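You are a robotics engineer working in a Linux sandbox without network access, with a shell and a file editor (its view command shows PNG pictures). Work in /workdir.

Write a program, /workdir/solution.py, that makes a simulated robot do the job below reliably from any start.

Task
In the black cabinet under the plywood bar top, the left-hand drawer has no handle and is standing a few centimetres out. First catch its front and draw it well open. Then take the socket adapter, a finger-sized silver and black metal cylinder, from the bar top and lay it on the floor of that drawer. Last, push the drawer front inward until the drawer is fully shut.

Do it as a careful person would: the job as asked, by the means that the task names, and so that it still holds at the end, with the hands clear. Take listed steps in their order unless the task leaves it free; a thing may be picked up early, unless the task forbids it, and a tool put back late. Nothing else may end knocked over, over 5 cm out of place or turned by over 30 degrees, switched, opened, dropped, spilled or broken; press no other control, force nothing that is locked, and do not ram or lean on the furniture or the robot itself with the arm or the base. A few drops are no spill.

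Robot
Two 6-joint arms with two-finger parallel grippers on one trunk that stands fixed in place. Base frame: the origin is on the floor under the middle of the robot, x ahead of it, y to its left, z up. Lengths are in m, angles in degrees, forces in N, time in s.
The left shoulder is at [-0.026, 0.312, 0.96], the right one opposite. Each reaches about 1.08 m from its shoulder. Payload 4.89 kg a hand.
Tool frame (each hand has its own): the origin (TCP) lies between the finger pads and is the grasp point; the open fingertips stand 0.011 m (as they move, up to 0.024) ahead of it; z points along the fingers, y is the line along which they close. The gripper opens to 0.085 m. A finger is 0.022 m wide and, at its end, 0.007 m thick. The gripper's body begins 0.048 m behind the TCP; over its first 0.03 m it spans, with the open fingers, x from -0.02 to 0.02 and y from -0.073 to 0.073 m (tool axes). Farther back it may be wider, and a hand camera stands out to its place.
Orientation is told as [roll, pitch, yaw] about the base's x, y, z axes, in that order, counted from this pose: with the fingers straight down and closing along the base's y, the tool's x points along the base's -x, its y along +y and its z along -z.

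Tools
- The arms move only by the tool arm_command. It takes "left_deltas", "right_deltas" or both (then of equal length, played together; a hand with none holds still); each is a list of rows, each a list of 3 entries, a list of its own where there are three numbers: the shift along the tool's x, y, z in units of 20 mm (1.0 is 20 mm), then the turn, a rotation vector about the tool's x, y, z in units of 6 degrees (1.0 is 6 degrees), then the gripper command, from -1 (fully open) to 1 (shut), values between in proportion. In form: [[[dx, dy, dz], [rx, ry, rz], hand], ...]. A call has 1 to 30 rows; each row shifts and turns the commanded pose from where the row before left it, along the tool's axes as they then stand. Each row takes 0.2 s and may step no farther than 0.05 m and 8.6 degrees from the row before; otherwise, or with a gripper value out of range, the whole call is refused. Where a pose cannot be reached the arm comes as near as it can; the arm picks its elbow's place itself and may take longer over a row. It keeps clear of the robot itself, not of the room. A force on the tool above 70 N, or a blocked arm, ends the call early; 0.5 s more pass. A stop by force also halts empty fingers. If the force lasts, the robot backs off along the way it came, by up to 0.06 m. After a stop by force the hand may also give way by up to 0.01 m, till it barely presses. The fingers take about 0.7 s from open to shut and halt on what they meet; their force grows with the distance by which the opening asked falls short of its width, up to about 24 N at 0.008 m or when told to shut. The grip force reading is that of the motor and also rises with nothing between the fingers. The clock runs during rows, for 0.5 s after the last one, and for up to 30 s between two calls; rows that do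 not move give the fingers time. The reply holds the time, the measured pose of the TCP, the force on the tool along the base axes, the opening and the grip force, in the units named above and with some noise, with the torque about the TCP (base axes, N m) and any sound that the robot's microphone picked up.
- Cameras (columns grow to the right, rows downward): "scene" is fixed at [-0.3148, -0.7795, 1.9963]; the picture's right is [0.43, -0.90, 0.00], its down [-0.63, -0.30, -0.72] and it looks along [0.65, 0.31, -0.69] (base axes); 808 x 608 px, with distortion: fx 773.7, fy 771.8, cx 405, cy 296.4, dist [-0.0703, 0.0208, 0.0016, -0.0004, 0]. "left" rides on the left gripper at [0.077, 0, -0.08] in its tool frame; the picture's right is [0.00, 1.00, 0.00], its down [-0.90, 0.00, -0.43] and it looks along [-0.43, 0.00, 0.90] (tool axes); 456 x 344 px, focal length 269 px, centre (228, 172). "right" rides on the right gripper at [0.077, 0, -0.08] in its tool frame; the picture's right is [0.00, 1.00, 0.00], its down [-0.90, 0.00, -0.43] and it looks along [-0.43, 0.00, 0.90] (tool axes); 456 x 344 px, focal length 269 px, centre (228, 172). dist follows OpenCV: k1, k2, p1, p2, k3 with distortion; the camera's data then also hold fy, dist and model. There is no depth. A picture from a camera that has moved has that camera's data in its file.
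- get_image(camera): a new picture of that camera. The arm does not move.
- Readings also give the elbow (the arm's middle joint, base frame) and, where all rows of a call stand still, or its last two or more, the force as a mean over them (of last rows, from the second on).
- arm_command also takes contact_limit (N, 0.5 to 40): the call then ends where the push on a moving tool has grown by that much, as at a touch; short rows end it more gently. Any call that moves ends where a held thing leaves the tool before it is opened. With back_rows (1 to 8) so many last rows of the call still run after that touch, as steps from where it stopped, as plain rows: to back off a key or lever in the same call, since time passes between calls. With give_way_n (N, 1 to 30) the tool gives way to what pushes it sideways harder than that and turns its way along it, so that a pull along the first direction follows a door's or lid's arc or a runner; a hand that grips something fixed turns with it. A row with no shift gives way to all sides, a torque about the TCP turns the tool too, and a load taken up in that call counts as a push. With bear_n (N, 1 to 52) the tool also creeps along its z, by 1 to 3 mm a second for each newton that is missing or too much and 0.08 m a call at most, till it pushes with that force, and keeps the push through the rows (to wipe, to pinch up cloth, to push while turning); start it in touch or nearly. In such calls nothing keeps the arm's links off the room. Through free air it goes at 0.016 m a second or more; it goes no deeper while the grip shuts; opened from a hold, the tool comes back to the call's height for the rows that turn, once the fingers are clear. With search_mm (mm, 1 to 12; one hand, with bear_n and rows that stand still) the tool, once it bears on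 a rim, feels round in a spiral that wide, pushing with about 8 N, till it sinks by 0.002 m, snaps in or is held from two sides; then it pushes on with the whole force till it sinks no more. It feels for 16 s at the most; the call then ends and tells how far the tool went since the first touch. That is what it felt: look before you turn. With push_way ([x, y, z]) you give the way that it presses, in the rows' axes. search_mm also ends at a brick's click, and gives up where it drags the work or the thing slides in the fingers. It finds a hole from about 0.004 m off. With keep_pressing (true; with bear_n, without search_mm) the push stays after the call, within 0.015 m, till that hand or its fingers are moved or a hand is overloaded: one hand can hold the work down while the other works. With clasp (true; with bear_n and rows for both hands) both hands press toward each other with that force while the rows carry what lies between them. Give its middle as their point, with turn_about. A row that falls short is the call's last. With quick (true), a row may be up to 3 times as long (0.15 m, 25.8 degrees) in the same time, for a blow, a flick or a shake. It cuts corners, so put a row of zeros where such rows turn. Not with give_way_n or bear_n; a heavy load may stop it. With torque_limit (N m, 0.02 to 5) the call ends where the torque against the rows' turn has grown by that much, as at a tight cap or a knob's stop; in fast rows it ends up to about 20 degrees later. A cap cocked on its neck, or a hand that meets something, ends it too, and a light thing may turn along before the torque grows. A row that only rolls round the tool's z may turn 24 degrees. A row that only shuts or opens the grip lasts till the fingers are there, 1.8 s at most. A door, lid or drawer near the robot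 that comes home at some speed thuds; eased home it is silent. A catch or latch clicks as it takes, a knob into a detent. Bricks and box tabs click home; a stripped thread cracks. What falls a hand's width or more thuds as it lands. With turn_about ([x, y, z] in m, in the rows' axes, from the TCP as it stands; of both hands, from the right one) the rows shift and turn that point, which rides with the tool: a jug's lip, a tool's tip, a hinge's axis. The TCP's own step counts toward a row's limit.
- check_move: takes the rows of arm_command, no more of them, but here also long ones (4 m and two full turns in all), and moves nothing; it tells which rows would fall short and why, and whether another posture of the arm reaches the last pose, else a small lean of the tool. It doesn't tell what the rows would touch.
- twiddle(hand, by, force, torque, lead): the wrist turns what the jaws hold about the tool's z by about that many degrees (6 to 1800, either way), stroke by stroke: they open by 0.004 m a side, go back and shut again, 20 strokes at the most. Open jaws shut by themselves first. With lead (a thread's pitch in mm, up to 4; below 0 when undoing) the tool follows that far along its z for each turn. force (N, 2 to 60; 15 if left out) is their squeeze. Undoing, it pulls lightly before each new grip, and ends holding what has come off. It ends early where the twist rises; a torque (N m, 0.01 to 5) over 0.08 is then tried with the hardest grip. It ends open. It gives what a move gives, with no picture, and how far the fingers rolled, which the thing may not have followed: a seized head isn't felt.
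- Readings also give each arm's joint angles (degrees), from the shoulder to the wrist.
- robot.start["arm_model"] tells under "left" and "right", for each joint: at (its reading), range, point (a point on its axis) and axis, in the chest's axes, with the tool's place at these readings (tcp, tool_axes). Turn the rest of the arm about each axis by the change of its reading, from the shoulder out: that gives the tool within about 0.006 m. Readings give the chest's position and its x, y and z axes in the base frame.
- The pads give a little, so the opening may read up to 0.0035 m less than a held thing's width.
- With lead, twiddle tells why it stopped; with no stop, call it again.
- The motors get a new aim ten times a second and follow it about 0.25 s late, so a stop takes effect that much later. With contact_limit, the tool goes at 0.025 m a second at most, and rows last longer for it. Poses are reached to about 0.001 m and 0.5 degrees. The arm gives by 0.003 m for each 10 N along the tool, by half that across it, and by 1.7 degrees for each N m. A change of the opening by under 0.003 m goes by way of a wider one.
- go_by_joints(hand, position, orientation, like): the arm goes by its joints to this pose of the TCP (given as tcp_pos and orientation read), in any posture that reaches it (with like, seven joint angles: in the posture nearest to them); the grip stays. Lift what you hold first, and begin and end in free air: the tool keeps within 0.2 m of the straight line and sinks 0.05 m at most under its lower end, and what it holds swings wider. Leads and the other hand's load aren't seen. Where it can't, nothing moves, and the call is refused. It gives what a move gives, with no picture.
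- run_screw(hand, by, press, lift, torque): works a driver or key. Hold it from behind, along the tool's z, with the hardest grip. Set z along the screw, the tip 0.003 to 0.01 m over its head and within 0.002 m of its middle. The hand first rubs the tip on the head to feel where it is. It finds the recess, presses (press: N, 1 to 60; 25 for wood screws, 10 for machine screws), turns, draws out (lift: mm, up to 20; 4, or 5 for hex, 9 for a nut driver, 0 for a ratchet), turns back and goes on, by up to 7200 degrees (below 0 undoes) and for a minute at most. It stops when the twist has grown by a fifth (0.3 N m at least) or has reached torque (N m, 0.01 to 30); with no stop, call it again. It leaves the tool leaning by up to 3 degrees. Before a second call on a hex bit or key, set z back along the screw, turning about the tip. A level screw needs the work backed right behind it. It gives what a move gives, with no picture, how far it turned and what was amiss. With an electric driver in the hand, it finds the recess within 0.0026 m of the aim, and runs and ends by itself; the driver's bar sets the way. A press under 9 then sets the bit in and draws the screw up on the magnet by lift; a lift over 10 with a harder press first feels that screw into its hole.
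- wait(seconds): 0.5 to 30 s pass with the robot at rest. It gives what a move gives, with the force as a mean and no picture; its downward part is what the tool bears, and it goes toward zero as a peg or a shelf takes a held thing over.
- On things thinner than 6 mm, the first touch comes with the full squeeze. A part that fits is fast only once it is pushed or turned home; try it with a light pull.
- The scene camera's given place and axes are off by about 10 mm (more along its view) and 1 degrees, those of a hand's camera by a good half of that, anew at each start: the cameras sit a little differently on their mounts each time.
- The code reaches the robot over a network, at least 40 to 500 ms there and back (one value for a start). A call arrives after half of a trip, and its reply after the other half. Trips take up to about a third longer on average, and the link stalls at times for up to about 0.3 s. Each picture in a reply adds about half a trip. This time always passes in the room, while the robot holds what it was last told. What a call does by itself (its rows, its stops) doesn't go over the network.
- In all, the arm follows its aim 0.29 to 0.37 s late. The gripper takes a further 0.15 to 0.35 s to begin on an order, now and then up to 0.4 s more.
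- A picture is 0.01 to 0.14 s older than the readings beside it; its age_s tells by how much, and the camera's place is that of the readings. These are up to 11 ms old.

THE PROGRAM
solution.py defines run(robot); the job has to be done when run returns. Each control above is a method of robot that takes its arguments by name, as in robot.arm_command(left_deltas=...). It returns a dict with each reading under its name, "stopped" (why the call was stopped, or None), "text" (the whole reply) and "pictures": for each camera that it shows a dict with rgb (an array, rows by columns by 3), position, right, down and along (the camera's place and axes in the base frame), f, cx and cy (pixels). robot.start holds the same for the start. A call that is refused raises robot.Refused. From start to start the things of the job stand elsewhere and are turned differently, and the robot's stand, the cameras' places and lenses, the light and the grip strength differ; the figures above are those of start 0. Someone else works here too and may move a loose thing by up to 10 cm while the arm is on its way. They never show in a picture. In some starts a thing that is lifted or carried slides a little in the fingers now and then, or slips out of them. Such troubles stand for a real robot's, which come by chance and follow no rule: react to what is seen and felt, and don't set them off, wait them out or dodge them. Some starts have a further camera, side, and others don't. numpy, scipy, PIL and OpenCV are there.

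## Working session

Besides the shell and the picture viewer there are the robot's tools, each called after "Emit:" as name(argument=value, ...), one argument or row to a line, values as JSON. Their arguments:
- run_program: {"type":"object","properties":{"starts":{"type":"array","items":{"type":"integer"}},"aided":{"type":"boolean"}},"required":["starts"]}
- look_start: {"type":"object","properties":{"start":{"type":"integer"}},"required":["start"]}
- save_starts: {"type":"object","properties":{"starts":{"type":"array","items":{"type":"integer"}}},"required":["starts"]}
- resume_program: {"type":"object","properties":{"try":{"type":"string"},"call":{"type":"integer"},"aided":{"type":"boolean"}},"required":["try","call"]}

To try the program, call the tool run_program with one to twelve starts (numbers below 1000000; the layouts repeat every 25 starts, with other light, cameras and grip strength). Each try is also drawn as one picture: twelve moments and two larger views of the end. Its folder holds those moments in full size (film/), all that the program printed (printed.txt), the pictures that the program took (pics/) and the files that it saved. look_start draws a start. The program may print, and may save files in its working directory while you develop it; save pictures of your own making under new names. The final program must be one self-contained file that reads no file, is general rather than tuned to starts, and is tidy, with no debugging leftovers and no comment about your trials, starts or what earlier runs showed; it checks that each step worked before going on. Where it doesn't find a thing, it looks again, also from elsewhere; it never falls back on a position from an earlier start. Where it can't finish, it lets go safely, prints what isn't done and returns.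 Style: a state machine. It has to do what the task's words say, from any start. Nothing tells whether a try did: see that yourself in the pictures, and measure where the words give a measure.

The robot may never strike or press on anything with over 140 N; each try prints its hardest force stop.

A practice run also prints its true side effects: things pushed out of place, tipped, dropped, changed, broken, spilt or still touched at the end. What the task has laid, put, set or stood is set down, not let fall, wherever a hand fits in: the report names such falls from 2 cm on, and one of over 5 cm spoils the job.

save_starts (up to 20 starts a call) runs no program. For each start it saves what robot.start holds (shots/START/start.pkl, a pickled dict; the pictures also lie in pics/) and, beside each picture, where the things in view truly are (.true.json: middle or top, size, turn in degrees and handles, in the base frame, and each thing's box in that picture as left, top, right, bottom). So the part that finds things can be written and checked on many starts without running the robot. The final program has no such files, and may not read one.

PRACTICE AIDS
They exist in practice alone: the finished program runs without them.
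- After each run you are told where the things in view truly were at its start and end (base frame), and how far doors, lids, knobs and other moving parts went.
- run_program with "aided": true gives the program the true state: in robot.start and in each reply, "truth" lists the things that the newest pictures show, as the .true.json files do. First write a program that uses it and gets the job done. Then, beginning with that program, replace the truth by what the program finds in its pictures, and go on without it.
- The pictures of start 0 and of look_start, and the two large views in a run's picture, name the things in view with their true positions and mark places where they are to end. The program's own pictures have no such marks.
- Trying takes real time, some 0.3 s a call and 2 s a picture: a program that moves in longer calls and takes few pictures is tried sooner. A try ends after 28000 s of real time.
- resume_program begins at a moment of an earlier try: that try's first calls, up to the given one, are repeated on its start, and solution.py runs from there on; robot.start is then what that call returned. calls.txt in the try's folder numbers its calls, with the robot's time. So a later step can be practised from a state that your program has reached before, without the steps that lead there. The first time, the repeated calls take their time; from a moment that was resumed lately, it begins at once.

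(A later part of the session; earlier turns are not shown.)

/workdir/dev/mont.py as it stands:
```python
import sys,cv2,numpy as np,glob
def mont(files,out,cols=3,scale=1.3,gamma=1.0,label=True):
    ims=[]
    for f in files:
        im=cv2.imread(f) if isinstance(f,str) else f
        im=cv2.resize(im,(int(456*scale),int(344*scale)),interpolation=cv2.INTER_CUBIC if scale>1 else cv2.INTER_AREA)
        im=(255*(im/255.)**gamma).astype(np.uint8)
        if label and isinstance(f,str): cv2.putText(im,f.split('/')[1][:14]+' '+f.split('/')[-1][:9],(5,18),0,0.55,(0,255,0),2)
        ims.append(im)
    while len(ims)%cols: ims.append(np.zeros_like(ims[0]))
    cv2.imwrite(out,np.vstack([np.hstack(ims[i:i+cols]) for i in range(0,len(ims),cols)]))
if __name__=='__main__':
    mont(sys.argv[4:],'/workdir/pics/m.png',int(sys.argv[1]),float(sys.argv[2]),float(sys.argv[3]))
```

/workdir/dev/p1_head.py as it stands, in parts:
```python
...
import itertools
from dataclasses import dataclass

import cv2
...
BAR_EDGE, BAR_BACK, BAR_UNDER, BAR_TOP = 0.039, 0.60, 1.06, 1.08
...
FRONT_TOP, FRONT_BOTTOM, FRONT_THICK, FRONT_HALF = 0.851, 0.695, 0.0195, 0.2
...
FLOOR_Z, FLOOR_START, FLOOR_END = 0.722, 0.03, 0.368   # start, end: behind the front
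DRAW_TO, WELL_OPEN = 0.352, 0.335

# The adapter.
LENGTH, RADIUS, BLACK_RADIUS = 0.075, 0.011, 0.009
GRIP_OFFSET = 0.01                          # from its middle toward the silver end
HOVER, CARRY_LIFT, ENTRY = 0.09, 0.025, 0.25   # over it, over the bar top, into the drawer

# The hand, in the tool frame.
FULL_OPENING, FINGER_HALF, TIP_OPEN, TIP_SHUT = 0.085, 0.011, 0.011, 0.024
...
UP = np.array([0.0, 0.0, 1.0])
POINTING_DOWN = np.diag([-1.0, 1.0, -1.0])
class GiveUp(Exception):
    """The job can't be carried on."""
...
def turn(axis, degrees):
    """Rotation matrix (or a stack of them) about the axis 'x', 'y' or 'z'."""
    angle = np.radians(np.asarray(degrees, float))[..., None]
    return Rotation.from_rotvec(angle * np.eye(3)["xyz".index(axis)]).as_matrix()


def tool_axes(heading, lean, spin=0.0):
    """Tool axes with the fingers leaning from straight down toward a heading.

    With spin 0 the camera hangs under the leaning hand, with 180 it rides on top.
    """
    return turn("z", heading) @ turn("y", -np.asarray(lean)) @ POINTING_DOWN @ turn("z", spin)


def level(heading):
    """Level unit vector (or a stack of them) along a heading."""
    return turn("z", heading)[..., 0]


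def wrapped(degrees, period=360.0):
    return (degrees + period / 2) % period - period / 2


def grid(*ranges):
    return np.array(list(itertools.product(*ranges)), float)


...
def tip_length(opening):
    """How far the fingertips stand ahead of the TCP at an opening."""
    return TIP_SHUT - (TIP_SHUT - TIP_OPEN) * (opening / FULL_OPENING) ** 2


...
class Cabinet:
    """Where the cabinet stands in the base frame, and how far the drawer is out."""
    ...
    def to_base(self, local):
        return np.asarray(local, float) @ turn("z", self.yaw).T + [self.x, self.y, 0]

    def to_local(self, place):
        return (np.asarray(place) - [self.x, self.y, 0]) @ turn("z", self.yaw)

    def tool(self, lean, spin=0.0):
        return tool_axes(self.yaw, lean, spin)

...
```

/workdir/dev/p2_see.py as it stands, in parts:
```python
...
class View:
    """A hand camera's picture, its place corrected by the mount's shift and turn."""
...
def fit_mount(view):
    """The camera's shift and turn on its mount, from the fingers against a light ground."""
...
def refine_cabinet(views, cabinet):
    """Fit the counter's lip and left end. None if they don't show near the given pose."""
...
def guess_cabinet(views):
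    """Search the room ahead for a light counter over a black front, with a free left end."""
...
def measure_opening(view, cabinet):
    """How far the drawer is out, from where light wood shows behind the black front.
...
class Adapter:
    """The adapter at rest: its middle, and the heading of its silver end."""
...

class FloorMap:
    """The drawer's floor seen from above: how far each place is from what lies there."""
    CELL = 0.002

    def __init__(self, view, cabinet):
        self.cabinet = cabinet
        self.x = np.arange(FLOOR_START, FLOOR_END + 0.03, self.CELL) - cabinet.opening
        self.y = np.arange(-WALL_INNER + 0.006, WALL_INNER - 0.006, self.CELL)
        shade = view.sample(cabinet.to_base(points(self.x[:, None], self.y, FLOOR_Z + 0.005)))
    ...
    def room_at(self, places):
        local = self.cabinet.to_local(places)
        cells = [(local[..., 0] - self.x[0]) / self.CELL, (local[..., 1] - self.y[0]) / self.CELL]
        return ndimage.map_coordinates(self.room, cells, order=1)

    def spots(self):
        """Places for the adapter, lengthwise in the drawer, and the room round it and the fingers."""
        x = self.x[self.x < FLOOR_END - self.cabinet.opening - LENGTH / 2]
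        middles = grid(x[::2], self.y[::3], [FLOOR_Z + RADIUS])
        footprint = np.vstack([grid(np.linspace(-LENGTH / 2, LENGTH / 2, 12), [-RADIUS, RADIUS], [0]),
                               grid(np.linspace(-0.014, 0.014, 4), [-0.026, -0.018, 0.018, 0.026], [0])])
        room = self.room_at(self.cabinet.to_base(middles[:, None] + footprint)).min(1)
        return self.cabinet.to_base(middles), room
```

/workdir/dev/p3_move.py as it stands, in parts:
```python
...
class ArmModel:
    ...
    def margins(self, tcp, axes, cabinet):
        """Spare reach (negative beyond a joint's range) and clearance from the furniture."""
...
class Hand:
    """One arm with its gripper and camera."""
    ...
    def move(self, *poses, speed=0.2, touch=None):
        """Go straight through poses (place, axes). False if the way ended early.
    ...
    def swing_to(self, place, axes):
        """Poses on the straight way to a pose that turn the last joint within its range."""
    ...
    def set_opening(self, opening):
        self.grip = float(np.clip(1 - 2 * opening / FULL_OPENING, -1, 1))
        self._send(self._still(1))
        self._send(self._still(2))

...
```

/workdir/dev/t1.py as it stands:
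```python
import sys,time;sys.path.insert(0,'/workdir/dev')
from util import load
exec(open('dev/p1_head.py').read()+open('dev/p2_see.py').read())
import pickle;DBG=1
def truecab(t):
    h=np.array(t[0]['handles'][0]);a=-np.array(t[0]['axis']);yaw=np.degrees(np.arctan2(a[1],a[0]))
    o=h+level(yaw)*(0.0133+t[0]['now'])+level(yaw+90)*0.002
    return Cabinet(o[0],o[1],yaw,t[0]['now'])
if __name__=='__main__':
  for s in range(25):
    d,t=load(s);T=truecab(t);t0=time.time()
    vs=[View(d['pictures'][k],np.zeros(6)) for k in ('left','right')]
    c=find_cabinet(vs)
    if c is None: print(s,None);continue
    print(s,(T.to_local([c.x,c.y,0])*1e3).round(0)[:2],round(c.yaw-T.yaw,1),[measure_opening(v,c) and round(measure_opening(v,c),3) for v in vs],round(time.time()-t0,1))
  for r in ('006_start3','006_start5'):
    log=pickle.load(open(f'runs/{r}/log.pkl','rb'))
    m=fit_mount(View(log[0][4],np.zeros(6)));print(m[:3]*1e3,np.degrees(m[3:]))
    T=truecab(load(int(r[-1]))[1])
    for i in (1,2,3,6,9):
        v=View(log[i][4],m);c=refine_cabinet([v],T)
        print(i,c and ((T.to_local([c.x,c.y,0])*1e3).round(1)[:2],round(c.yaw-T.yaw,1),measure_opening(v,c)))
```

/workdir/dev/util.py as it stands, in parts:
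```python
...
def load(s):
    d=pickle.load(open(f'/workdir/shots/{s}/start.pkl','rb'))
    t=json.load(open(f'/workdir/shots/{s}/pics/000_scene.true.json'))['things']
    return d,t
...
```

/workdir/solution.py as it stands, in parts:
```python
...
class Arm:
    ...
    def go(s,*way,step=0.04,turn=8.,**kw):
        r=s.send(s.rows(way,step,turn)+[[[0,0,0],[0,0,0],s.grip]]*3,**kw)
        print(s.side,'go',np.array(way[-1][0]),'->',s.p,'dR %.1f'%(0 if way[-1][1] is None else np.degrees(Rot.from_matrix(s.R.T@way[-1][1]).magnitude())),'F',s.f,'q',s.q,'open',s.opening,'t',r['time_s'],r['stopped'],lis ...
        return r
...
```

```bash
cd /workdir && cat > dev/p4_plan.py <<'EOF'
# ---------------------------------------------------------------- grasp planning

@dataclass
class Hold:
    """The fingertips round a point of the adapter's axis.

    With a positive lean the camera hangs under the hand, with a negative one it is on top.
    """
    point: np.ndarray
    heading: float
    lean: float

    def toward(self, other, share):
        return Hold(self.point + share * (other.point - self.point),
                    self.heading + share * (other.heading - self.heading),
                    self.lean + share * (other.lean - self.lean))

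    def backed(self, rise):
        """The same hold, drawn up and back."""
        way = tool_axes(self.heading, np.clip(self.lean, -32, 32))[:, 2]
        return Hold(self.point + rise * way / way[2], self.heading, self.lean)


@dataclass
class Grasp:
    """A way to take the adapter and to set it down again, keeping it level."""
    hand: Hand
    width: float
    source: Hold
    target: Hold

    def pose(self, hold):
        """The tool's pose for a hold; the fingertips just clear what the adapter lies on."""
        axes, slope = tool_axes(hold.heading, hold.lean), np.radians(abs(self.source.lean))
        beyond = (RADIUS - FINGER_HALF * np.sin(slope) - TIP_GAP) / np.cos(slope)
        return hold.point - (tip_length(self.width) - beyond) * axes[:, 2], axes

    def glide(self, start, end):
        """Holds from one to another, turning the way round that the last joint allows."""
        roll = self.hand.model.roll(*self.pose(end)) - self.hand.model.roll(*self.pose(start))
        swing = wrapped(end.heading - start.heading + roll) - roll
        end = Hold(end.point, start.heading + swing, end.lean)
        return [start.toward(end, share) for share in np.linspace(0, 1, 7)]

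    def way(self, cabinet):
        """Poses from just over the source to just over the target, low over the bar top."""
        source, target = self.source, self.target
        if target.point[2] > BAR_TOP:
            holds = self.glide(source.backed(CARRY_LIFT), target.backed(CARRY_LIFT))
        else:
            entry = target.backed(ENTRY_RISE)
            x, y, _ = cabinet.to_local(entry.point)
            edge, beyond = (Hold(cabinet.to_base([at, y, BAR_TOP + RADIUS + CARRY_LIFT]),
                                 target.heading, target.lean) for at in (BAR_EDGE + 0.03, x))
            holds = self.glide(source.backed(CARRY_LIFT), edge) + [beyond, entry]
            holds.append(target.backed(CARRY_LIFT))
        return [self.pose(hold) for hold in holds]

    def margin(self, cabinet):
        """The least room left, in reach and round the arm, on the whole way."""
        def least(poses):
            spare, clearance = self.hand.model.margins(*map(np.array, zip(*poses)), cabinet)
            return min(spare.min() - 0.01, clearance.min() - 0.006)

        taking = least([self.pose(self.source), self.pose(self.source.backed(HOVER))])
        if taking < 0:
            return taking
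        return min(taking, least([*self.way(cabinet), self.pose(self.target)]))


def best_grasp(costed, cabinet):
    """Of (cost, grasp) pairs the workable one that is cheapest, given its margin."""
    best, least = None, np.inf
    for cost, grasp in sorted(costed, key=lambda pair: pair[0]):
        if cost >= least:
            break
        margin = grasp.margin(cabinet)
        cost += 400 * max(0.015 - margin, 0)
        if margin > 0 and cost < least:
            best, least = grasp, cost
    return best


def grasps_to_lay(hands, adapter, floor):
    """Grips that can go straight on into the drawer, leaning in under the counter."""
    yaw = floor.cabinet.yaw
    lengthwise, crosswise = floor.best_spot(LENGTHWISE), floor.best_spot(CROSSWISE)
    silver = adapter.middle + GRIP_OFFSET * level(adapter.heading)
    for hand, flip in itertools.product(hands, (0, 180)):
        cost, heading = 2 * (hand is not hands[0]), adapter.heading + flip
        for lean in range(26, 39, 3) if lengthwise is not None else ():
            target = Hold(lengthwise + GRIP_OFFSET * level(yaw + flip), yaw, lean)
            yield cost + abs(lean - 30) / 3, Grasp(hand, 2 * RADIUS, Hold(silver, heading, lean), target)
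        for lean in range(0, 43, 6) if crosswise is not None else ():
            yield cost + 8 + lean / 8, Grasp(hand, LENGTH, Hold(adapter.middle, heading + 90, lean),
                                             Hold(crosswise, yaw, 30))


def grasps_to_fetch(hands, adapter, cabinet):
    """Far-reaching grips that bring the adapter to the near side of the bar top."""
    def outward(hand, place):
        return np.degrees(np.arctan2(*(place - hand.model.base)[1::-1]))

    for hand, skew, flip, lean in itertools.product(
            hands, [*range(-40, 41, 10), 90], (0, 180), range(-60, 61, 6)):
        side = np.clip(cabinet.to_local(hand.model.base)[1], -0.2, 0.2)
        place = cabinet.to_base([BAR_EDGE + 0.08, side, BAR_TOP + RADIUS])
        width, offset = (LENGTH, 0) if skew == 90 else (2 * RADIUS, GRIP_OFFSET)
        source = Hold(adapter.middle + offset * level(adapter.heading),
                      adapter.heading + flip + skew, lean)
        ahead = 180 * (lean < 0)
        aside = np.clip(wrapped(source.heading - ahead - outward(hand, source.point)), -20, 20)
        yield (min(abs(skew), 50) / 4 + abs(lean) / 8 + 2 * (hand is not hands[0]),
               Grasp(hand, width, source, Hold(place, outward(hand, place) + ahead + aside, lean)))


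EOF
python3 - <<'EOF'
s=open('dev/p1_head.py').read()
s=s.replace("""HOVER, CARRY_LIFT, ENTRY = 0.09, 0.025, 0.25   # over it, over the bar top, into the drawer
""","""TIP_GAP = 0.002                             # left under the fingertips when it is gripped
HOVER, CARRY_LIFT, ENTRY_RISE = 0.09, 0.025, 0.22
""")
open('dev/p1_head.py','w').write(s)
s=open('dev/p2_see.py').read()
i=s.index("    def spots(self):")
s=s[:i]+'''    def best_spot(self, footprint):
        """The frontmost place with room for a footprint, or None if there is none."""
        x = self.x[self.x < FLOOR_END - self.cabinet.opening - LENGTH / 2]
        middles = grid(x[::2], self.y[np.abs(self.y) < 0.085][::3], [FLOOR_Z + RADIUS])
        room = self.room_at(self.cabinet.to_base(middles[:, None] + footprint)).min(1)
        best = np.argmax(np.minimum(room, 0.014) + 0.1 * room - 0.2 * middles[:, 0])
        return self.cabinet.to_base(middles[best]) if room[best] > 0.004 else None


'''
s=s.replace('''class FloorMap:''','''# What the adapter and the opened fingers cover when it is laid down, in the cabinet's axes.
LENGTHWISE = np.vstack([grid(np.linspace(-LENGTH / 2, LENGTH / 2, 12), [-RADIUS, RADIUS], [0]),
                        grid(np.linspace(-0.02, 0.02, 6), [-0.026, -0.018, 0.018, 0.026], [0])])
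CROSSWISE = grid([-0.012, 0, 0.012], np.linspace(-0.05, 0.05, 15), [0])


class FloorMap:''')
open('dev/p2_see.py','w').write(s)
EOF
cat > dev/t3.py <<'EOF'
import sys,time;sys.path.insert(0,'/workdir/dev')
from util import load
from t1 import truecab
exec(''.join(open(f'dev/{p}.py').read() for p in ('p1_head','p2_see','p3_move','p4_plan')))
import pickle
log=pickle.load(open('runs/006_start3/log.pkl','rb'));T=Cabinet(**truecab(load(3)[1]).__dict__);T.opening=0.339
F=FloorMap(View(log[13][4],fit_mount(View(log[0][4],np.zeros(6)))),T)
for fp in (LENGTHWISE,CROSSWISE): print(T.to_local(F.best_spot(fp)),F.room_at(F.best_spot(fp)+fp).min())
class R: pass
class Fl:
    def best_spot(s,fp): return s.cabinet.to_base([-0.038,0.065,FLOOR_Z+RADIUS])
def desc(g,ad,T): return g and (g.hand.side,'lean',g.source.lean,g.width,'skew',round(wrapped(g.source.heading-ad.heading,180)),'hd',round(wrapped(g.source.heading)),float(round(g.margin(T),3)))
for s in range(25):
    d,t=load(s);T=Cabinet(**truecab(t).__dict__);T.opening=0.35
    r=R();r.start=d;fl=Fl();fl.cabinet=T
    hands=[Hand(r,'left'),Hand(r,'right')]
    if T.y<0: hands=hands[::-1]
    a=[x for x in t if 'adapter' in x['name']]
    ad=Adapter(np.array(a[0]['centre']),a[0]['yaw'])
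    t0=time.time()
    g=best_grasp(grasps_to_lay(hands,ad,fl),T);kind='lay';g2=None
    if g is None:
        g=best_grasp(grasps_to_fetch(hands,ad,T),T);kind='FETCH'
        if g:
            a2=Adapter(g.target.point,g.target.heading+(90 if g.width==LENGTH else 0))
            g2=desc(best_grasp(grasps_to_lay([g.hand],a2,fl),T),a2,T)
    print(s,np.round([T.x,T.y],2),hands[0].side,T.to_local(ad.middle).round(2)[:2],round(ad.heading),kind,desc(g,ad,T),g2,round(time.time()-t0,2))
EOF
python3 dev/t3.py
```

```text
Traceback (most recent call last):
  File "/workdir/dev/t3.py", line 8, in <module>
    for fp in (LENGTHWISE,CROSSWISE): print(T.to_local(F.best_spot(fp)),F.room_at(F.best_spot(fp)+fp).min())
                                            ~~~~~~~~~~^^^^^^^^^^^^^^^^^
  File "<string>", line 93, in to_local
TypeError: unsupported operand type(s) for -: 'NoneType' and 'float'
```

```bash
cd /workdir && sed -i 's/np.minimum(room, 0.014) + 0.1 \* room - 0.2 \* middles\[:, 0\]/np.minimum(room, 0.014) + 0.005 * room - 0.01 * middles[:, 0]/' dev/p2_see.py && python3 dev/t3.py
```

```text
[-0.029 -0.079  0.733] 0.01450000000000037
[-0.029 -0.055  0.733] 0.01404061017820919
0 [ 0.67 -0.48] right [ 0.18 -0.13] -30 lay ('right', 'lean', 32, 0.022, 'skew', 0, 'hd', -30, 0.016) None 0.02
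1 [0.77 0.08] left [0.2 0. ] 85 lay ('left', 'lean', 36, 0.075, 'skew', -90, 'hd', -5, 0.016) None 0.05
2 [0.72 0.13] left [ 0.16 -0.11] 75 lay ('right', 'lean', 38, 0.022, 'skew', 0, 'hd', 75, 0.002) None 0.04
3 [0.77 0.13] left [0.17 0.1 ] -132 lay ('left', 'lean', 30, 0.075, 'skew', -90, 'hd', -42, 0.016) None 0.08
4 [0.87 0.13] left [ 0.12 -0.1 ] 33 FETCH ('right', 'lean', 54, 0.022, 'skew', -10, 'hd', 23, 0.013) None 1.1
5 [ 0.67 -0.06] right [ 0.28 -0.28] -27 lay ('right', 'lean', 32, 0.022, 'skew', 0, 'hd', -27, 0.016) None 0.02
6 [ 0.72 -0.12] right [ 0.31 -0.18] -80 lay ('right', 'lean', 36, 0.075, 'skew', -90, 'hd', 10, 0.016) None 0.08
7 [0.72 0.08] left [0.28 0.08] -179 lay ('left', 'lean', 35, 0.022, 'skew', 0, 'hd', 1, 0.013) None 0.03
8 [0.77 0.03] left [ 0.24 -0.14] 33 FETCH ('right', 'lean', -48, 0.022, 'skew', 0, 'hd', -147, 0.033) ('right', 'lean', 35, 0.022, 'skew', 0, 'hd', 32, 0.016) 0.66
9 [0.72 0.08] left [0.32 0.17] 66 lay ('left', 'lean', 36, 0.075, 'skew', -90, 'hd', -24, 0.005) None 0.1
10 [0.77 0.18] left [ 0.26 -0.01] 173 lay ('left', 'lean', 35, 0.022, 'skew', 0, 'hd', -7, 0.004) None 0.05
11 [0.72 0.18] left [ 0.09 -0.11] -58 lay ('left', 'lean', 32, 0.022, 'skew', 0, 'hd', -58, 0.016) None 0.02
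12 [ 0.77 -0.07] right [0.2  0.09] 75 lay ('left', 'lean', 36, 0.075, 'skew', -90, 'hd', -15, 0.005) None 0.1
13 [0.77 0.13] left [0.23 0.01] 165 lay ('left', 'lean', 32, 0.022, 'skew', 0, 'hd', -15, 0.014) None 0.03
14 [ 0.72 -0.02] right [ 0.27 -0.16] -105 lay ('right', 'lean', 36, 0.075, 'skew', -90, 'hd', -15, 0.016) None 0.08
15 [ 0.72 -0.22] right [0.27 0.1 ] 32 lay ('right', 'lean', 38, 0.022, 'skew', 0, 'hd', 32, 0.011) None 0.05
16 [0.77 0.08] left [0.1  0.21] 124 lay ('left', 'lean', 29, 0.022, 'skew', 0, 'hd', -56, 0.016) None 0.02
17 [ 0.77 -0.06] right [ 0.24 -0.06] -45 lay ('right', 'lean', 42, 0.075, 'skew', -90, 'hd', 45, 0.005) None 0.1
18 [0.82 0.13] left [0.21 0.02] -133 FETCH ('left', 'lean', 42, 0.022, 'skew', -40, 'hd', 7, 0.008) ('left', 'lean', 32, 0.022, 'skew', 0, 'hd', 14, 0.016) 1.06
19 [0.72 0.18] left [0.32 0.04] -83 lay ('left', 'lean', 42, 0.075, 'skew', -90, 'hd', 7, 0.005) None 0.06
20 [0.77 0.13] left [ 0.16 -0.18] -70 FETCH ('left', 'lean', -54, 0.022, 'skew', 0, 'hd', 110, 0.017) ('left', 'lean', 29, 0.022, 'skew', 0, 'hd', -26, 0.016) 0.54
21 [0.72 0.13] left [ 0.23 -0.03] -74 lay ('left', 'lean', 36, 0.075, 'skew', -90, 'hd', 16, 0.016) None 0.1
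22 [0.72 0.08] left [0.25 0.12] -110 lay ('left', 'lean', 30, 0.075, 'skew', -90, 'hd', -20, 0.016) None 0.06
23 [ 0.77 -0.16] right [0.25 0.03] 148 FETCH ('right', 'lean', 42, 0.022, 'skew', 20, 'hd', -12, 0.007) ('right', 'lean', 32, 0.022, 'skew', 0, 'hd', -16, 0.016) 0.73
24 [ 0.67 -0.06] right [ 0.32 -0.09] 93 lay ('right', 'lean', 36, 0.075, 'skew', -90, 'hd', 3, 0.016) None 0.05
```

```bash
cd /workdir && cat > dev/p5_job.py <<'EOF'
# ---------------------------------------------------------------- the job

class Job:
    """The state machine. Each state is a method that gives the next state's name."""

    VISITS = {"find_cabinet": 4, "measure_cabinet": 4, "draw_open": 5, "check_open": 5,
              "map_floor": 3, "find_adapter": 14, "hover": 24, "grip": 12, "carry": 8,
              "set_down": 8, "check_drawer": 6, "push_shut": 4, "clear_away": 1}

    def __init__(self, robot):
        self.robot = robot
        self.hands = [Hand(robot, "left"), Hand(robot, "right")]
        self.views = [View(robot.start["pictures"][hand.side], np.zeros(6)) for hand in self.hands]
        self.visits = Counter()
        self.to_do = ["draw the drawer open", "lay the adapter in it", "push the drawer shut"]
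        self.cabinet = self.floor = self.adapter = self.grasp = None
        self.holding = False

    def run(self):
        state = "find_cabinet"
        while state:
            self.visits[state] += 1
            if self.visits[state] > self.VISITS[state]:
                raise GiveUp(f"step '{state}' did not succeed")
            state = getattr(self, state)()

    # -- helpers

    @property
    def hand(self):
        return self.hands[0]

    def use(self, hand):
        """Make a hand the working one, with the other out of its way and its camera calibrated."""
        if hand is not self.hand:
            self.park()
            self.hands.reverse()
        if hand.mount is None:
            self.calibrate()

    def park(self):
        if not self.hand.parked:
            self.travel(np.array([0.3, 0.5 * self.hand.model.hand, 1.3]), POINTING_DOWN)
            self.hand.parked = True

    def travel(self, place, axes):
        """Go through free air, round the bar's edge where the straight way isn't free."""
        hand = self.hand
        ends = self.cabinet.to_local([hand.tcp, place]) if self.cabinet else None
        if ends is not None and ends[:, 2].min() < FREE_ABOVE and ends[:, 0].max() > FREE_BEFORE:
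            low = ends[:, 2].argmin()
            corner = [min(ends[low, 0], FREE_BEFORE), ends[low, 1], max(ends[:, 2].max(), FREE_ABOVE)]
            hand.move(*hand.swing_to(self.cabinet.to_base(corner), (hand.axes, axes)[low]))
        return hand.move(*hand.swing_to(place, axes))

    def can_reach(self, place, axes):
        spare, clearance = self.hand.model.margins(place, axes, self.cabinet)
        return spare.min() > 0.005 and clearance.min() > 0.005

    def looks(self, *viewpoints):
        """Pictures from viewpoints (x, y, z, lean), cabinet frame, skipping those out of reach."""
        for *local, lean in viewpoints:
            pose = self.cabinet.to_base(local), self.cabinet.tool(lean)
            if self.can_reach(*pose) and self.travel(*pose):
                yield self.hand.look()

    def own_side(self, limit):
        """The cabinet y in front of the working arm, within a limit."""
        return np.clip(self.cabinet.to_local(self.hand.model.base)[1], -limit, limit)

    def calibrate(self):
        y = self.own_side(0.2)
        for view in self.looks(*[(-0.06, y + dy, 1.2, lean) for lean in (20, 30)
                                 for dy in (0, -0.1, 0.1)], (-0.15, y, 1.22, 30)):
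            self.hand.mount = fit_mount(view)
            if self.hand.mount is not None:
                return
        raise GiveUp(f"the {self.hand.side} camera doesn't show its fingers")

    def on_bar(self, places):
        x = self.cabinet.to_local(places)[..., 0]
        return (x > BAR_EDGE + 0.008) & (x < BAR_BACK)

    def has_adapter(self):
        self.holding = abs(self.hand.opening - self.grasp.width) < 0.008
        return self.holding

    def withdraw(self, rise):
        """Back out along the fingers, and open them."""
        hand = self.hand
        way = hand.axes[:, 2]
        hand.move((hand.tcp + rise * way / way[2], hand.axes), speed=0.1)
        hand.set_opening(FULL_OPENING)

    # -- states

    def find_cabinet(self):
        """Place the cabinet roughly, from the first pictures or else from a look round."""
        if self.visits["find_cabinet"] > 1:
            self.cabinet = None
            place = np.array([0.3, 0.1 * self.visits["find_cabinet"] * self.hand.model.hand, 1.3])
            for heading in (45, 0, -45):
                self.travel(place, tool_axes(heading, 25))
                self.views.append(self.hand.look())
        self.cabinet = guess_cabinet(self.views[-5:])
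        return "measure_cabinet" if self.cabinet else "find_cabinet"

    def measure_cabinet(self):
        """Measure the cabinet and the drawer's opening with the nearer hand's camera."""
        nearer = min(self.hands, key=lambda hand: np.hypot(*self.cabinet.to_local(hand.model.base)[:2]))
        if self.hand is nearer:
            self.hands.reverse()
        self.use(nearer)
        wide = list(self.looks((-0.32, 0.05, 1.22, 28)))
        self.views += wide
        guess, before = guess_cabinet(self.views[-5:]), self.cabinet
        if not guess or not wide:
            return "find_cabinet"
        self.cabinet = guess
        if np.hypot(guess.x - before.x, guess.y - before.y) > 0.08:
            return "measure_cabinet"
        self.cabinet = refine_cabinet(wide, guess) or guess
        for near in self.looks((-0.14, 0, 1.05, 5), (-0.2, 0.04, 1.1, 5)):
            cabinet = refine_cabinet([*wide, near], self.cabinet)
            opening = cabinet and measure_opening(near, cabinet)
            if opening:
                self.cabinet = replace(cabinet, opening=opening)
                return "draw_open"
        return "find_cabinet"

    def draw_open(self):
        """Put one open finger behind the drawer's front, and pull."""
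        hand, cabinet = self.hand, self.cabinet
        axes = cabinet.tool(30, 90 * hand.model.hand)
        along, inward = axes[:, 2], level(cabinet.yaw)
        behind = np.cross(along, level(cabinet.yaw + 90))
        edge = cabinet.to_base([-cabinet.opening, 0, FRONT_TOP])
        hooked = edge + (0.008 - FULL_OPENING / 2) * behind + (0.012 - TIP_OPEN) * along
        self.travel(hooked - 0.15 * along, axes)
        hand.move((hooked - 0.05 * along, axes), speed=0.1)
        if hand.move((hooked, axes), touch=4):
            pull = DRAW_TO - cabinet.opening + HOOK_SLACK
            hand.move((hooked - pull * inward, axes), touch=15)
            hand.move((hand.tcp + 0.008 * inward, axes), speed=0.02)
        cabinet.opening += max((hooked - hand.tcp) @ inward, 0)
        self.withdraw(0.13)
        return "check_open"

    def check_open(self):
        """See how far the drawer has come."""
        for expected in (self.cabinet.opening, 0.2, 0.06):
            view = next(self.looks((0.03 - expected, 0, 1.17, 0)), None)
            opening = view and measure_opening(view, self.cabinet)
            if opening:
                self.cabinet.opening = opening
                if opening < WELL_OPEN:
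                    return "draw_open"
                self.to_do.remove("draw the drawer open")
                return "map_floor"
        raise GiveUp("the drawer's front is not to be seen")

    def map_floor(self):
        """Find free floor in the drawer."""
        for view in self.looks(*FLOOR_VIEWS):
            self.floor = FloorMap(view, self.cabinet)
            if self.floor.best_spot(LENGTHWISE) is not None:
                return "find_adapter"
        raise GiveUp("there is no room on the drawer's floor")

    def find_adapter(self):
        """Look along the bar top."""
        first = self.cabinet.to_local(self.adapter.middle)[1] if self.adapter else 0.0
        for view in self.looks(*[(x, first + dy, 1.33, lean) for x, lean in ((-0.08, 32), (-0.17, 25))
                                 for dy in (0, -0.15, 0.15, -0.3, 0.3)]):
            adapter = find_adapter(view, BAR_TOP, self.on_bar)
            if adapter:
                self.adapter = adapter
                return "hover"
        return "check_drawer"

    def hover(self):
        """Choose a grasp, go over the adapter, and see that it still lies there."""
        adapter, cabinet = self.adapter, self.cabinet
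        self.grasp = grasp = (best_grasp(grasps_to_lay(self.hands, adapter, self.floor), cabinet)
                              or best_grasp(grasps_to_fetch(self.hands, adapter, cabinet), cabinet))
        if not grasp:
            raise GiveUp("the adapter is out of reach")
        self.use(grasp.hand)
        self.travel(*grasp.pose(grasp.source.backed(HOVER)))
        seen = find_adapter(self.hand.look(), BAR_TOP, self.on_bar)
        if not seen:
            return "find_adapter"
        self.adapter, twist = seen, wrapped(seen.heading - adapter.heading)
        if np.linalg.norm(seen.middle - adapter.middle) > 0.012 or abs(twist) > 8:
            return "hover"
        grasp.source.point = seen.middle + turn("z", twist) @ (grasp.source.point - adapter.middle)
        grasp.source.heading += twist
        return "grip"

    def grip(self):
        hand, grasp = self.hand, self.grasp
        hand.move(grasp.pose(grasp.source.backed(0.04)), speed=0.08)
        hand.move(grasp.pose(grasp.source.backed(0.025)), speed=0.03)
        if hand.move(grasp.pose(grasp.source), speed=0.015, touch=4):
            hand.set_opening(0)
            if self.has_adapter():
                return "carry"
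            hand.set_opening(FULL_OPENING)
        self.withdraw(HOVER)
        return "hover"

    def carry(self):
        hand, way = self.hand, self.grasp.way(self.cabinet)
        arrived = hand.move(way[0], speed=0.05) and self.has_adapter() and hand.move(*way[1:], speed=0.12)
        if self.has_adapter():
            if not arrived:
                raise GiveUp("the way with the adapter is blocked")
            return "set_down"
        self.withdraw(HOVER)
        return "find_adapter"

    def set_down(self):
        """Lower the adapter till it is borne, and let go."""
        hand, grasp = self.hand, self.grasp
        place, axes = grasp.pose(grasp.target)
        hand.move((place - TIP_GAP * UP, axes), speed=0.012, touch=3)
        hand.set_opening(min(grasp.width + 0.018, FULL_OPENING))
        self.holding = False
        if grasp.target.point[2] > BAR_TOP:
            self.withdraw(HOVER)
            self.adapter = Adapter(grasp.target.point, grasp.target.heading)
            return "find_adapter"
        self.withdraw(ENTRY_RISE)
        return "check_drawer"

    def check_drawer(self):
        """See that the adapter lies on the drawer's floor."""
        for view in self.looks(*FLOOR_VIEWS):
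            adapter = find_adapter(view, FLOOR_Z, lambda places: self.floor.room_at(places) > 0.004)
            if adapter:
                self.to_do.remove("lay the adapter in it")
                return "push_shut"
        return "find_adapter"

    def push_shut(self):
        """Push the front in with the shut fingertips, easing it home."""
        hand, cabinet = self.hand, self.cabinet

        def tips_at(x, lean):
            slope = np.radians(lean)
            ahead = TIP_SHUT * np.sin(slope) + FINGER_HALF * np.cos(slope)
            return cabinet.to_base([x - FRONT_THICK - ahead, 0, FRONT_TOP - 0.011]), cabinet.tool(lean)

        lean = np.interp(cabinet.opening, [0.1, DRAW_TO], [32, 8])
        place, axes = tips_at(-cabinet.opening - 0.02, lean)
        self.travel(place + 0.13 * UP - 0.03 * level(cabinet.yaw) * (lean > 20), axes)
        hand.set_opening(0)
        home = False
        if (hand.move((place + 0.05 * UP, axes), speed=0.1) and hand.move((place, axes), touch=5)
                and hand.move(tips_at(-min(cabinet.opening, 0.1), 32), tips_at(-0.015, 32), touch=15)):
            stopped = not hand.move(tips_at(0.01, 32), speed=0.006, touch=10)
            home = stopped and (tips_at(0, 32)[0] - hand.tcp) @ level(cabinet.yaw) < 0.006
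        left = (tips_at(0, 32)[0] - hand.tcp) @ level(cabinet.yaw)
        cabinet.opening = 0.0 if home else float(np.clip(left, 0, cabinet.opening))
        hand.move((hand.tcp - 0.03 * level(cabinet.yaw), hand.axes), speed=0.05)
        self.withdraw(0.13)
        if not home:
            return "push_shut"
        self.to_do.remove("push the drawer shut")
        return "clear_away"

    def clear_away(self):
        self.park()


def run(robot):
    job = Job(robot)
    try:
        job.run()
    except (GiveUp, robot.Refused) as trouble:
        print(f"Stopped: {trouble}. Not done: {', '.join(job.to_do)}.")
    else:
        print("Done: the adapter lies in the drawer, and the drawer is shut.")
EOF
python3 - <<'EOF'
s=open('dev/p1_head.py').read()
s=s.replace("from dataclasses import dataclass\n","from collections import Counter\nfrom dataclasses import dataclass, replace\n")
s=s.replace("DRAW_TO, WELL_OPEN = 0.352, 0.335\n","""DRAW_TO, WELL_OPEN, HOOK_SLACK = 0.352, 0.335, 0.01
FREE_ABOVE, FREE_BEFORE = 1.16, -0.12    # the hand is free above this z, or short of this x
FLOOR_VIEWS = [(-0.19, 0, 1.08, -13), (-0.2, 0.04, 1.0, -8), (-0.2, -0.04, 1.0, -8)]
""")
open('dev/p1_head.py','w').write(s)
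EOF
cat > dev/p9_debug.py <<'EOF'


# DEV ONLY
import pickle, time as _time
np.set_printoptions(precision=4, suppress=True, linewidth=200)
_J = {}
def _wrap():
    for name in Job.VISITS:
        def mk(f, name):
            def g(self):
                _J['job'] = self
                print('==', name)
                r = f(self)
                if name in ('find_cabinet', 'measure_cabinet', 'check_open', 'push_shut'): print('   ', self.cabinet)
                if name == 'hover' and self.grasp:
                    g_ = self.grasp; print('   ', g_.hand.side, g_.width, g_.source, g_.target, self.cabinet.to_local(g_.target.point))
                return r
            return g
        setattr(Job, name, mk(getattr(Job, name), name))
    send = Hand._send
    def _send(self, rows, **o):
        ok = send(self, rows, **o); r = _J['reply']; c = _J['job'].cabinet
        print('  ', self.side[0], len(rows), o.get('contact_limit', ''), 'at', c.to_local(self.tcp) if c else self.tcp, 'F', r[self.side + '_ft_force'], 'w', self.opening, 't', r['time_s'], r['stopped'] or '', r.get('sound') or r.get('sounds') or '', [l for l in r['text'].split('\n') if 'sound' in l or 'short' in l or 'heard' in l] or '')
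        return ok
    Hand._send = _send
    read = Hand._read
    def _read(self, reply):
        _J['reply'] = reply; read(self, reply)
    Hand._read = _read
    look = Hand.look
    def _look(self):
        v = look(self); _J.setdefault('views', []).append(dict(v.__dict__, cab=dict(_J['job'].cabinet.__dict__) if _J['job'].cabinet else None, shade=None, clear=None)); print('   view', len(_J['views']) - 1); return v
    Hand.look = _look
    for name in ('find_adapter', 'fit_mount', 'measure_opening', 'refine_cabinet', 'guess_cabinet'):
        def mk(f, name):
            def g(*a):
                t = _time.process_time(); r = f(*a); print('   ', name, r, '%.1fs' % (_time.process_time() - t)); return r
            return g
        globals()[name] = mk(globals()[name], name)
_wrap()
_run = run
def run(robot):
    try: _run(robot)
    finally: pickle.dump(_J.get('views'), open('views.pkl', 'wb'))
EOF
cat > build.sh <<'EOF'
#!/bin/bash
cd /workdir
cat dev/p1_head.py dev/p2_see.py dev/p3_move.py dev/p4_plan.py dev/p5_job.py > solution.py
[ "$1" = dev ] && cat dev/p9_debug.py >> solution.py
python3 -c "import ast;ast.parse(open('solution.py').read())" && wc -l solution.py
EOF
chmod +x build.sh; ./build.sh dev; python3 -c "
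import solution as s, numpy as np
a=s.tool_axes(0,30,90)[:,2]; print(a,np.cross(a,s.level(90)))"; tail -c 300 dev/p1_head.py | cat -A | tail -4
```

```text
967 solution.py
[ 0.5    0.    -0.866] [ 0.866 -0.     0.5  ]
        outside = np.maximum(np.maximum(boxes[:, 0] - local, local - boxes[:, 1]), 0)$
        return np.linalg.norm(outside, axis=-1).min(-1)$
$
$
```

Emit:
run_program(
  starts=[5,3],
)

```text
start 5: the program ran to its end; ended at 281 s after 174 calls; force stops 0; side effects: none; picture: runs/007_start5/film.png
truly, at the start (base frame, m): far black cabinet left drawer middle [0.777, -0.066, 0.749], slid to 0.06 (shut 0.0, open 0.36); socket adapter middle [0.951, -0.343, 1.091], turned -27.0 degrees; far black cabinet left drawer floor top [0.807, -0.067, 0.722], turned -90.0 degrees
truly, at the end (base frame, m): far black cabinet left drawer middle [0.492, -0.066, 0.749], slid to 0.3451 (shut 0.0, open 0.36); socket adapter middle [0.951, -0.343, 1.091], turned -27.0 degrees; far black cabinet left drawer floor top [0.522, -0.067, 0.722], turned -90.0 degrees
truly, parts that move: far black cabinet left drawer slides from 0 (shut) to 360 (open) mm: 60 at the start, 60 to 345.1 on the way, 345.1 at the end; bar clamp jaw slides from -80 (shut) to 100 (open) mm: 0 at the start, 0 to 0 on the way, 0 at the end; bar clamp trigger slides from 0 (shut) to 10 (open) mm: -0 at the start, -0 to -0 on the way, -0 at the end; bar clamp release button slides from 0 (shut) to 4 (open) mm: -0 at the start, -0 to -0 on the way, -0 at the end
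59
    find_adapter None 0.1s
== find_adapter
   r 11  at [-0.2004 -0.0358  1.3334] F [-0.3, 0.1, -0.2] w 0.085 t 224.2   
   r 8  at [-0.0814 -0.0038  1.3276] F [-0.3, -0.3, -0.5] w 0.085 t 226.6   
   view 60
    find_adapter None 0.1s
   r 6  at [-0.0782 -0.1515  1.3287] F [0.6, -0.4, 0.4] w 0.085 t 228.8   
   view 61
    find_adapter None 0.1s
   r 10  at [-0.0799  0.1493  1.3339] F [-0.2, -0.5, 0.4] w 0.085 t 231.8   
   view 62
    find_adapter None 0.1s
   r 14  at [-0.0797 -0.2977  1.3319] F [-0.4, -0.3, 0.3] w 0.085 t 235.6   
   view 63
    find_adapter None 0.1s
   r 10  at [-0.1694 -0.0007  1.3261] F [0.7, -0.7, -1.2] w 0.085 t 238.6   
   view 64
    find_adapter None 0.1s
   r 6  at [-0.1707 -0.1485  1.3304] F [-0.8, -0.1, -0.9] w 0.085 t 240.8   
   view 65
    find_adapter None 0.1s
   r 10  at [-0.1691  0.1509  1.3312] F [0.5, -0.5, 0.2] w 0.085 t 243.8   
   view 66
    find_adapter None 0.1s
   r 14  at [-0.1712 -0.3016  1.3276] F [0.0, -0.5, 0.5] w 0.085 t 247.6   
   view 67
    find_adapter None 0.1s
== check_drawer
   r 12  at [-0.187   0.0019  1.0821] F [0.0, 0.1, -0.2] w 0.085 t 251.0   
   view 68
    find_adapter None 0.1s
   r 5  at [-0.2011  0.0373  0.9966] F [0.2, 0.2, 0.3] w 0.085 t 253.1   
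   view 69
    find_adapter None 0.1s
   r 4  at [-0.2004 -0.0411  1.0007] F [0.8, -0.6, 0.1] w 0.085 t 254.8   
   view 70
    find_adapter None 0.1s
== find_adapter
   r 11  at [-0.2019 -0.0417  1.3293] F [0.6, 0.4, 1.1] w 0.085 t 258.0   
   r 8  at [-0.0764  0.0042  1.3311] F [-0.2, 0.5, -0.1] w 0.085 t 260.4   
   view 71
    find_adapter None 0.1s
   r 6  at [-0.0812 -0.1526  1.3295] F [-0.9, 0.6, 0.4] w 0.085 t 262.6   
   view 72
    find_adapter None 0.1s
   r 10  at [-0.0772  0.1515  1.3316] F [0.5, 0.4, -0.1] w 0.085 t 265.6   
   view 73
    find_adapter None 0.1s
   r 14  at [-0.0836 -0.3025  1.331 ] F [0.2, -0.7, -0.9] w 0.085 t 269.4   
   view 74
    find_adapter None 0.1s
   r 10  at [-0.1682  0.0009  1.3262] F [0.0, 0.0, -0.2] w 0.085 t 272.4   
   view 75
    find_adapter None 0.1s
   r 6  at [-0.1691 -0.1523  1.3357] F [-0.1, 0.5, -0.1] w 0.085 t 274.5   
   view 76
    find_adapter None 0.1s
   r 10  at [-0.1701  0.1535  1.3278] F [0.1, -0.1, -0.4] w 0.085 t 277.5   
   view 77
    find_adapter None 0.1s
   r 14  at [-0.1754 -0.2992  1.3245] F [-0.7, 0.2, -0.4] w 0.085 t 281.3   
   view 78
    find_adapter None 0.1s
Stopped: step 'check_drawer' did not succeed. Not done: lay the adapter in it, push the drawer shut.

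start 3: the program ran to its end; ended at 141 s after 52 calls; force stops 0; side effects: none; picture: runs/007_start3/film.png
truly, at the start (base frame, m): far black cabinet left drawer middle [0.877, 0.134, 0.749], slid to 0.06 (shut 0.0, open 0.36); socket adapter middle [0.941, 0.237, 1.091], turned -132.0 degrees; far black cabinet left drawer floor top [0.907, 0.132, 0.722], turned -90.0 degrees
truly, at the end (base frame, m): far black cabinet left drawer middle [0.937, 0.134, 0.749], slid to -0.0 (shut 0.0, open 0.36); socket adapter middle [1.08, 0.087, 0.732], turned -90.0 degrees
truly, parts that move: far black cabinet left drawer slides from 0 (shut) to 360 (open) mm: 60 at the start, -0 to 347.4 on the way, -0 at the end; bar clamp release button slides from 0 (shut) to 4 (open) mm: -0 at the start, -0 to -0 on the way, -0 at the end; bar clamp jaw slides from -80 (shut) to 100 (open) mm: 0 at the start, 0 to 0 on the way, 0 at the end; bar clamp trigger slides from 0 (shut) to 10 (open) mm: -0 at the start, -0 to -0 on the way, -0 at the end; far black cabinet left door turns from 0 (shut) to 105 (open) degrees: 0 at the start, 0 to 0 on the way, 0 at the end
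.1   ] F [-0.3, 1.1, 0.3] w 0.0853 t 68.0   
   l 1  at [0.1672 0.1061 1.0994] F [0.4, -0.3, -0.5] w 0.0754 t 70.3   
   l 2  at [0.1672 0.1061 1.0994] F [-0.5, -0.6, -0.9] w 0.0754 t 71.6   
== carry
   l 5  at [0.1556 0.1151 1.1248] F [-0.1, 0.0, -0.9] w 0.0754 t 73.5   
   l 41  at [-0.0609 -0.0481  0.7658] F [0.8, 0.2, -0.6] w 0.0747 t 83.4   
== set_down
   l 15 3 at [-0.0475 -0.0491  0.7461] F [-0.3, 0.5, 0.1] w 0.0747 t 86.8 stopped in row 13 (left hand): the force on the tool changed by as much as was asked; the commanded pose now lies on the row's line, as far along as the tool got  
   l 1  at [-0.0479 -0.0491  0.7452] F [0.1, 0.1, 0.4] w 0.0852 t 88.2   
   l 2  at [-0.0479 -0.0491  0.7452] F [-0.4, -0.3, -0.6] w 0.0852 t 89.3   
   l 15  at [-0.1744 -0.049   0.9653] F [-0.3, 0.5, -0.2] w 0.0852 t 93.2   
   l 1  at [-0.1743 -0.049   0.9652] F [0.2, 0.0, 0.6] w 0.0852 t 94.2   
   l 2  at [-0.1743 -0.049   0.9652] F [-0.6, -0.4, -0.6] w 0.0852 t 95.4   
== check_drawer
   l 8  at [-0.1891  0.0011  1.0796] F [-0.6, 0.2, 0.1] w 0.0852 t 97.8   
   view 7
    find_adapter Adapter(middle=array([0.7342, 0.088 , 0.733 ]), heading=np.float64(91.202506115947)) 0.1s
== push_shut
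   l 9  at [-0.4051  0.0015  0.9701] F [0.3, 0.1, 0.5] w 0.0852 t 100.8   
   l 1  at [-0.405   0.0014  0.9702] F [0.6, 0.0, -0.3] w 0.0001 t 102.8   
   l 2  at [-0.405   0.0014  0.9702] F [0.0, -0.9, -0.2] w 0.0001 t 104.1   
   l 7  at [-0.4043 -0.0009  0.8897] F [-0.3, -0.1, 0.2] w 0.0001 t 106.3   
   l 4 5 at [-0.4046 -0.001   0.8403] F [-0.7, 0.5, -0.3] w 0.0001 t 109.5   
   l 12 15 at [-0.0574 -0.0004  0.8385] F [-3.9, -0.3, -0.6] w 0.0001 t 124.6   
   l 24 10 at [-0.0441 -0.0005  0.8385] F [-0.8, -0.3, -1.2] w 0.0001 t 128.6 stopped in row 16 (left hand): the force on the tool changed by as much as was asked; the commanded pose now lies on the row's line, as far along as the tool got  
   l 5  at [-0.0734  0.0004  0.8385] F [0.7, -0.4, -0.1] w 0.0001 t 130.4   
   l 10  at [-0.1557 -0.0015  0.9679] F [-0.3, 0.8, -0.2] w 0.0001 t 133.3   
   l 1  at [-0.155  -0.0014  0.9676] F [-0.9, -1.3, 0.2] w 0.0849 t 135.5   
   l 2  at [-0.155  -0.0014  0.9676] F [0.5, -0.1, -0.5] w 0.0849 t 136.7   
    Cabinet(x=np.float64(0.7703838862235594), y=np.float64(0.13651115332661967), yaw=np.float64(-0.060000000000000275), opening=0.0)
== clear_away
   l 17  at [-0.4726  0.363   1.3005] F [1.1, 0.2, 1.0] w 0.0849 t 140.9   
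Done: the adapter lies in the drawer, and the drawer is shut.
```

```bash
cd /workdir && head -60 runs/007_start5/printed.txt | cut -c1-220; ls runs/007_start5/pics | head -30; python3 dev/mont.py 3 1.0 1.0 $(ls runs/007_start5/pics/*right.png | sed -n 2,13p)
```

```text
== find_cabinet
    guess_cabinet Cabinet(x=np.float64(0.6903415460560366), y=np.float64(-0.08398541414413241), yaw=np.float64(3.0), opening=0.0) 1.4s
    Cabinet(x=np.float64(0.6903415460560366), y=np.float64(-0.08398541414413241), yaw=np.float64(3.0), opening=0.0)
== measure_cabinet
   l 13  at [-0.3592  0.6016  1.2974] F [-0.6, 0.4, -0.5] w 0.0856 t 4.9   
   r 10  at [-0.0575 -0.1977  1.2014] F [0.3, -0.9, 0.0] w 0.085 t 7.7   
   view 0
    fit_mount [-0.0041 -0.0021 -0.0038  0.0023  0.0005  0.0128] 0.5s
   r 12  at [-0.3254  0.048   1.2209] F [-0.4, 0.0, 0.2] w 0.085 t 11.5   
   view 1
    guess_cabinet Cabinet(x=np.float64(0.6850000000000003), y=np.float64(-0.08000000000000007), yaw=np.float64(0.0), opening=0.0) 2.0s
    refine_cabinet Cabinet(x=np.float64(0.6725055850463478), y=np.float64(-0.06550000779820095), yaw=np.float64(-0.1600000000000001), opening=0.0) 0.1s
   r 9  at [-0.1401 -0.0007  1.0451] F [0.8, -0.3, 0.4] w 0.085 t 16.2   
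   view 2
    refine_cabinet Cabinet(x=np.float64(0.671172256911815), y=np.float64(-0.06549628443396929), yaw=np.float64(-1.942890293094024e-16), opening=0.0) 0.1s
    measure_opening 0.0632493579468476 0.1s
    Cabinet(x=np.float64(0.671172256911815), y=np.float64(-0.06549628443396929), yaw=np.float64(-1.942890293094024e-16), opening=np.float64(0.0632493579468476))
== draw_open
   r 14  at [-0.1642  0.0018  0.9659] F [0.3, 0.6, 0.4] w 0.085 t 20.2   
   r 8  at [-0.12   -0.0004  0.8753] F [0.2, -1.2, 0.7] w 0.085 t 22.7   
   r 4 4 at [-0.0924 -0.0004  0.8324] F [-1.0, -0.7, 0.1] w 0.085 t 25.9   
   r 10 15 at [-0.3887  0.0016  0.8349] F [3.0, 0.8, 2.4] w 0.085 t 39.0   
   r 5  at [-0.3818  0.0014  0.8332] F [0.2, 0.7, -0.2] w 0.085 t 40.8   
   r 10  at [-0.4568  0.0024  0.96  ] F [-0.2, -0.7, -0.4] w 0.085 t 43.6   
   r 1  at [-0.4568  0.0024  0.9599] F [-0.8, 0.4, -0.2] w 0.085 t 44.5   
   r 2  at [-0.4568  0.0024  0.9599] F [-0.5, -0.4, -0.1] w 0.085 t 45.7   
== check_open
   r 14  at [-0.322  -0.      1.1738] F [0.3, -0.1, -0.1] w 0.085 t 49.3   
   view 3
    measure_opening 0.3481333163620098 0.2s
    Cabinet(x=np.float64(0.671172256911815), y=np.float64(-0.06549628443396929), yaw=np.float64(-1.942890293094024e-16), opening=np.float64(0.3481333163620098))
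== map_floor
   r 7  at [-0.1889 -0.0006  1.0783] F [0.1, 0.7, 0.1] w 0.085 t 51.8   
   view 4
== find_adapter
   r 9  at [-0.1891 -0.0002  1.3287] F [-0.1, -0.3, 0.9] w 0.085 t 54.6   
   r 8  at [-0.0796  0.0005  1.3321] F [0.0, 0.9, -0.2] w 0.085 t 57.0   
   view 5
    find_adapter None 0.1s
   r 6  at [-0.0787 -0.1544  1.3324] F [0.5, -0.1, -0.3] w 0.085 t 59.2   
   view 6
    find_adapter None 0.1s
   r 10  at [-0.0801  0.1548  1.3286] F [0.4, 0.5, 0.9] w 0.085 t 62.2   
   view 7
    find_adapter None 0.1s
   r 14  at [-0.0791 -0.2989  1.3275] F [0.0, -0.1, 0.0] w 0.085 t 66.0   
   view 8
    find_adapter None 0.1s
   r 10  at [-0.1728 -0.002   1.334 ] F [-0.3, -0.1, 0.6] w 0.085 t 69.0   
   view 9
    find_adapter None 0.1s
   r 6  at [-0.171  -0.1497  1.326 ] F [0.6, 0.3, 0.9] w 0.085 t 71.2   
   view 10
    find_adapter None 0.1s
   r 10  at [-0.1689  0.1523  1.3319] F [-0.1, -0.3, 0.3] w 0.085 t 74.2   
   view 11
    find_adapter None 0.1s
   r 14  at [-0.168  -0.3002  1.3321] F [0.3, -0.6, 0.6] w 0.085 t 78.0   
   view 12
    find_adapter None 0.1s
000_left.json
000_left.png
000_right.json
000_right.png
000_scene.json
000_scene.png
000_side.json
000_side.png
004_right.json
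004_right.png
006_right.json
006_right.png
009_right.json
009_right.png
022_right.json
022_right.png
025_right.json
025_right.png
029_right.json
029_right.png
031_right.json
031_right.png
034_right.json
034_right.png
036_right.json
036_right.png
039_right.json
039_right.png
041_right.json
041_right.png
```

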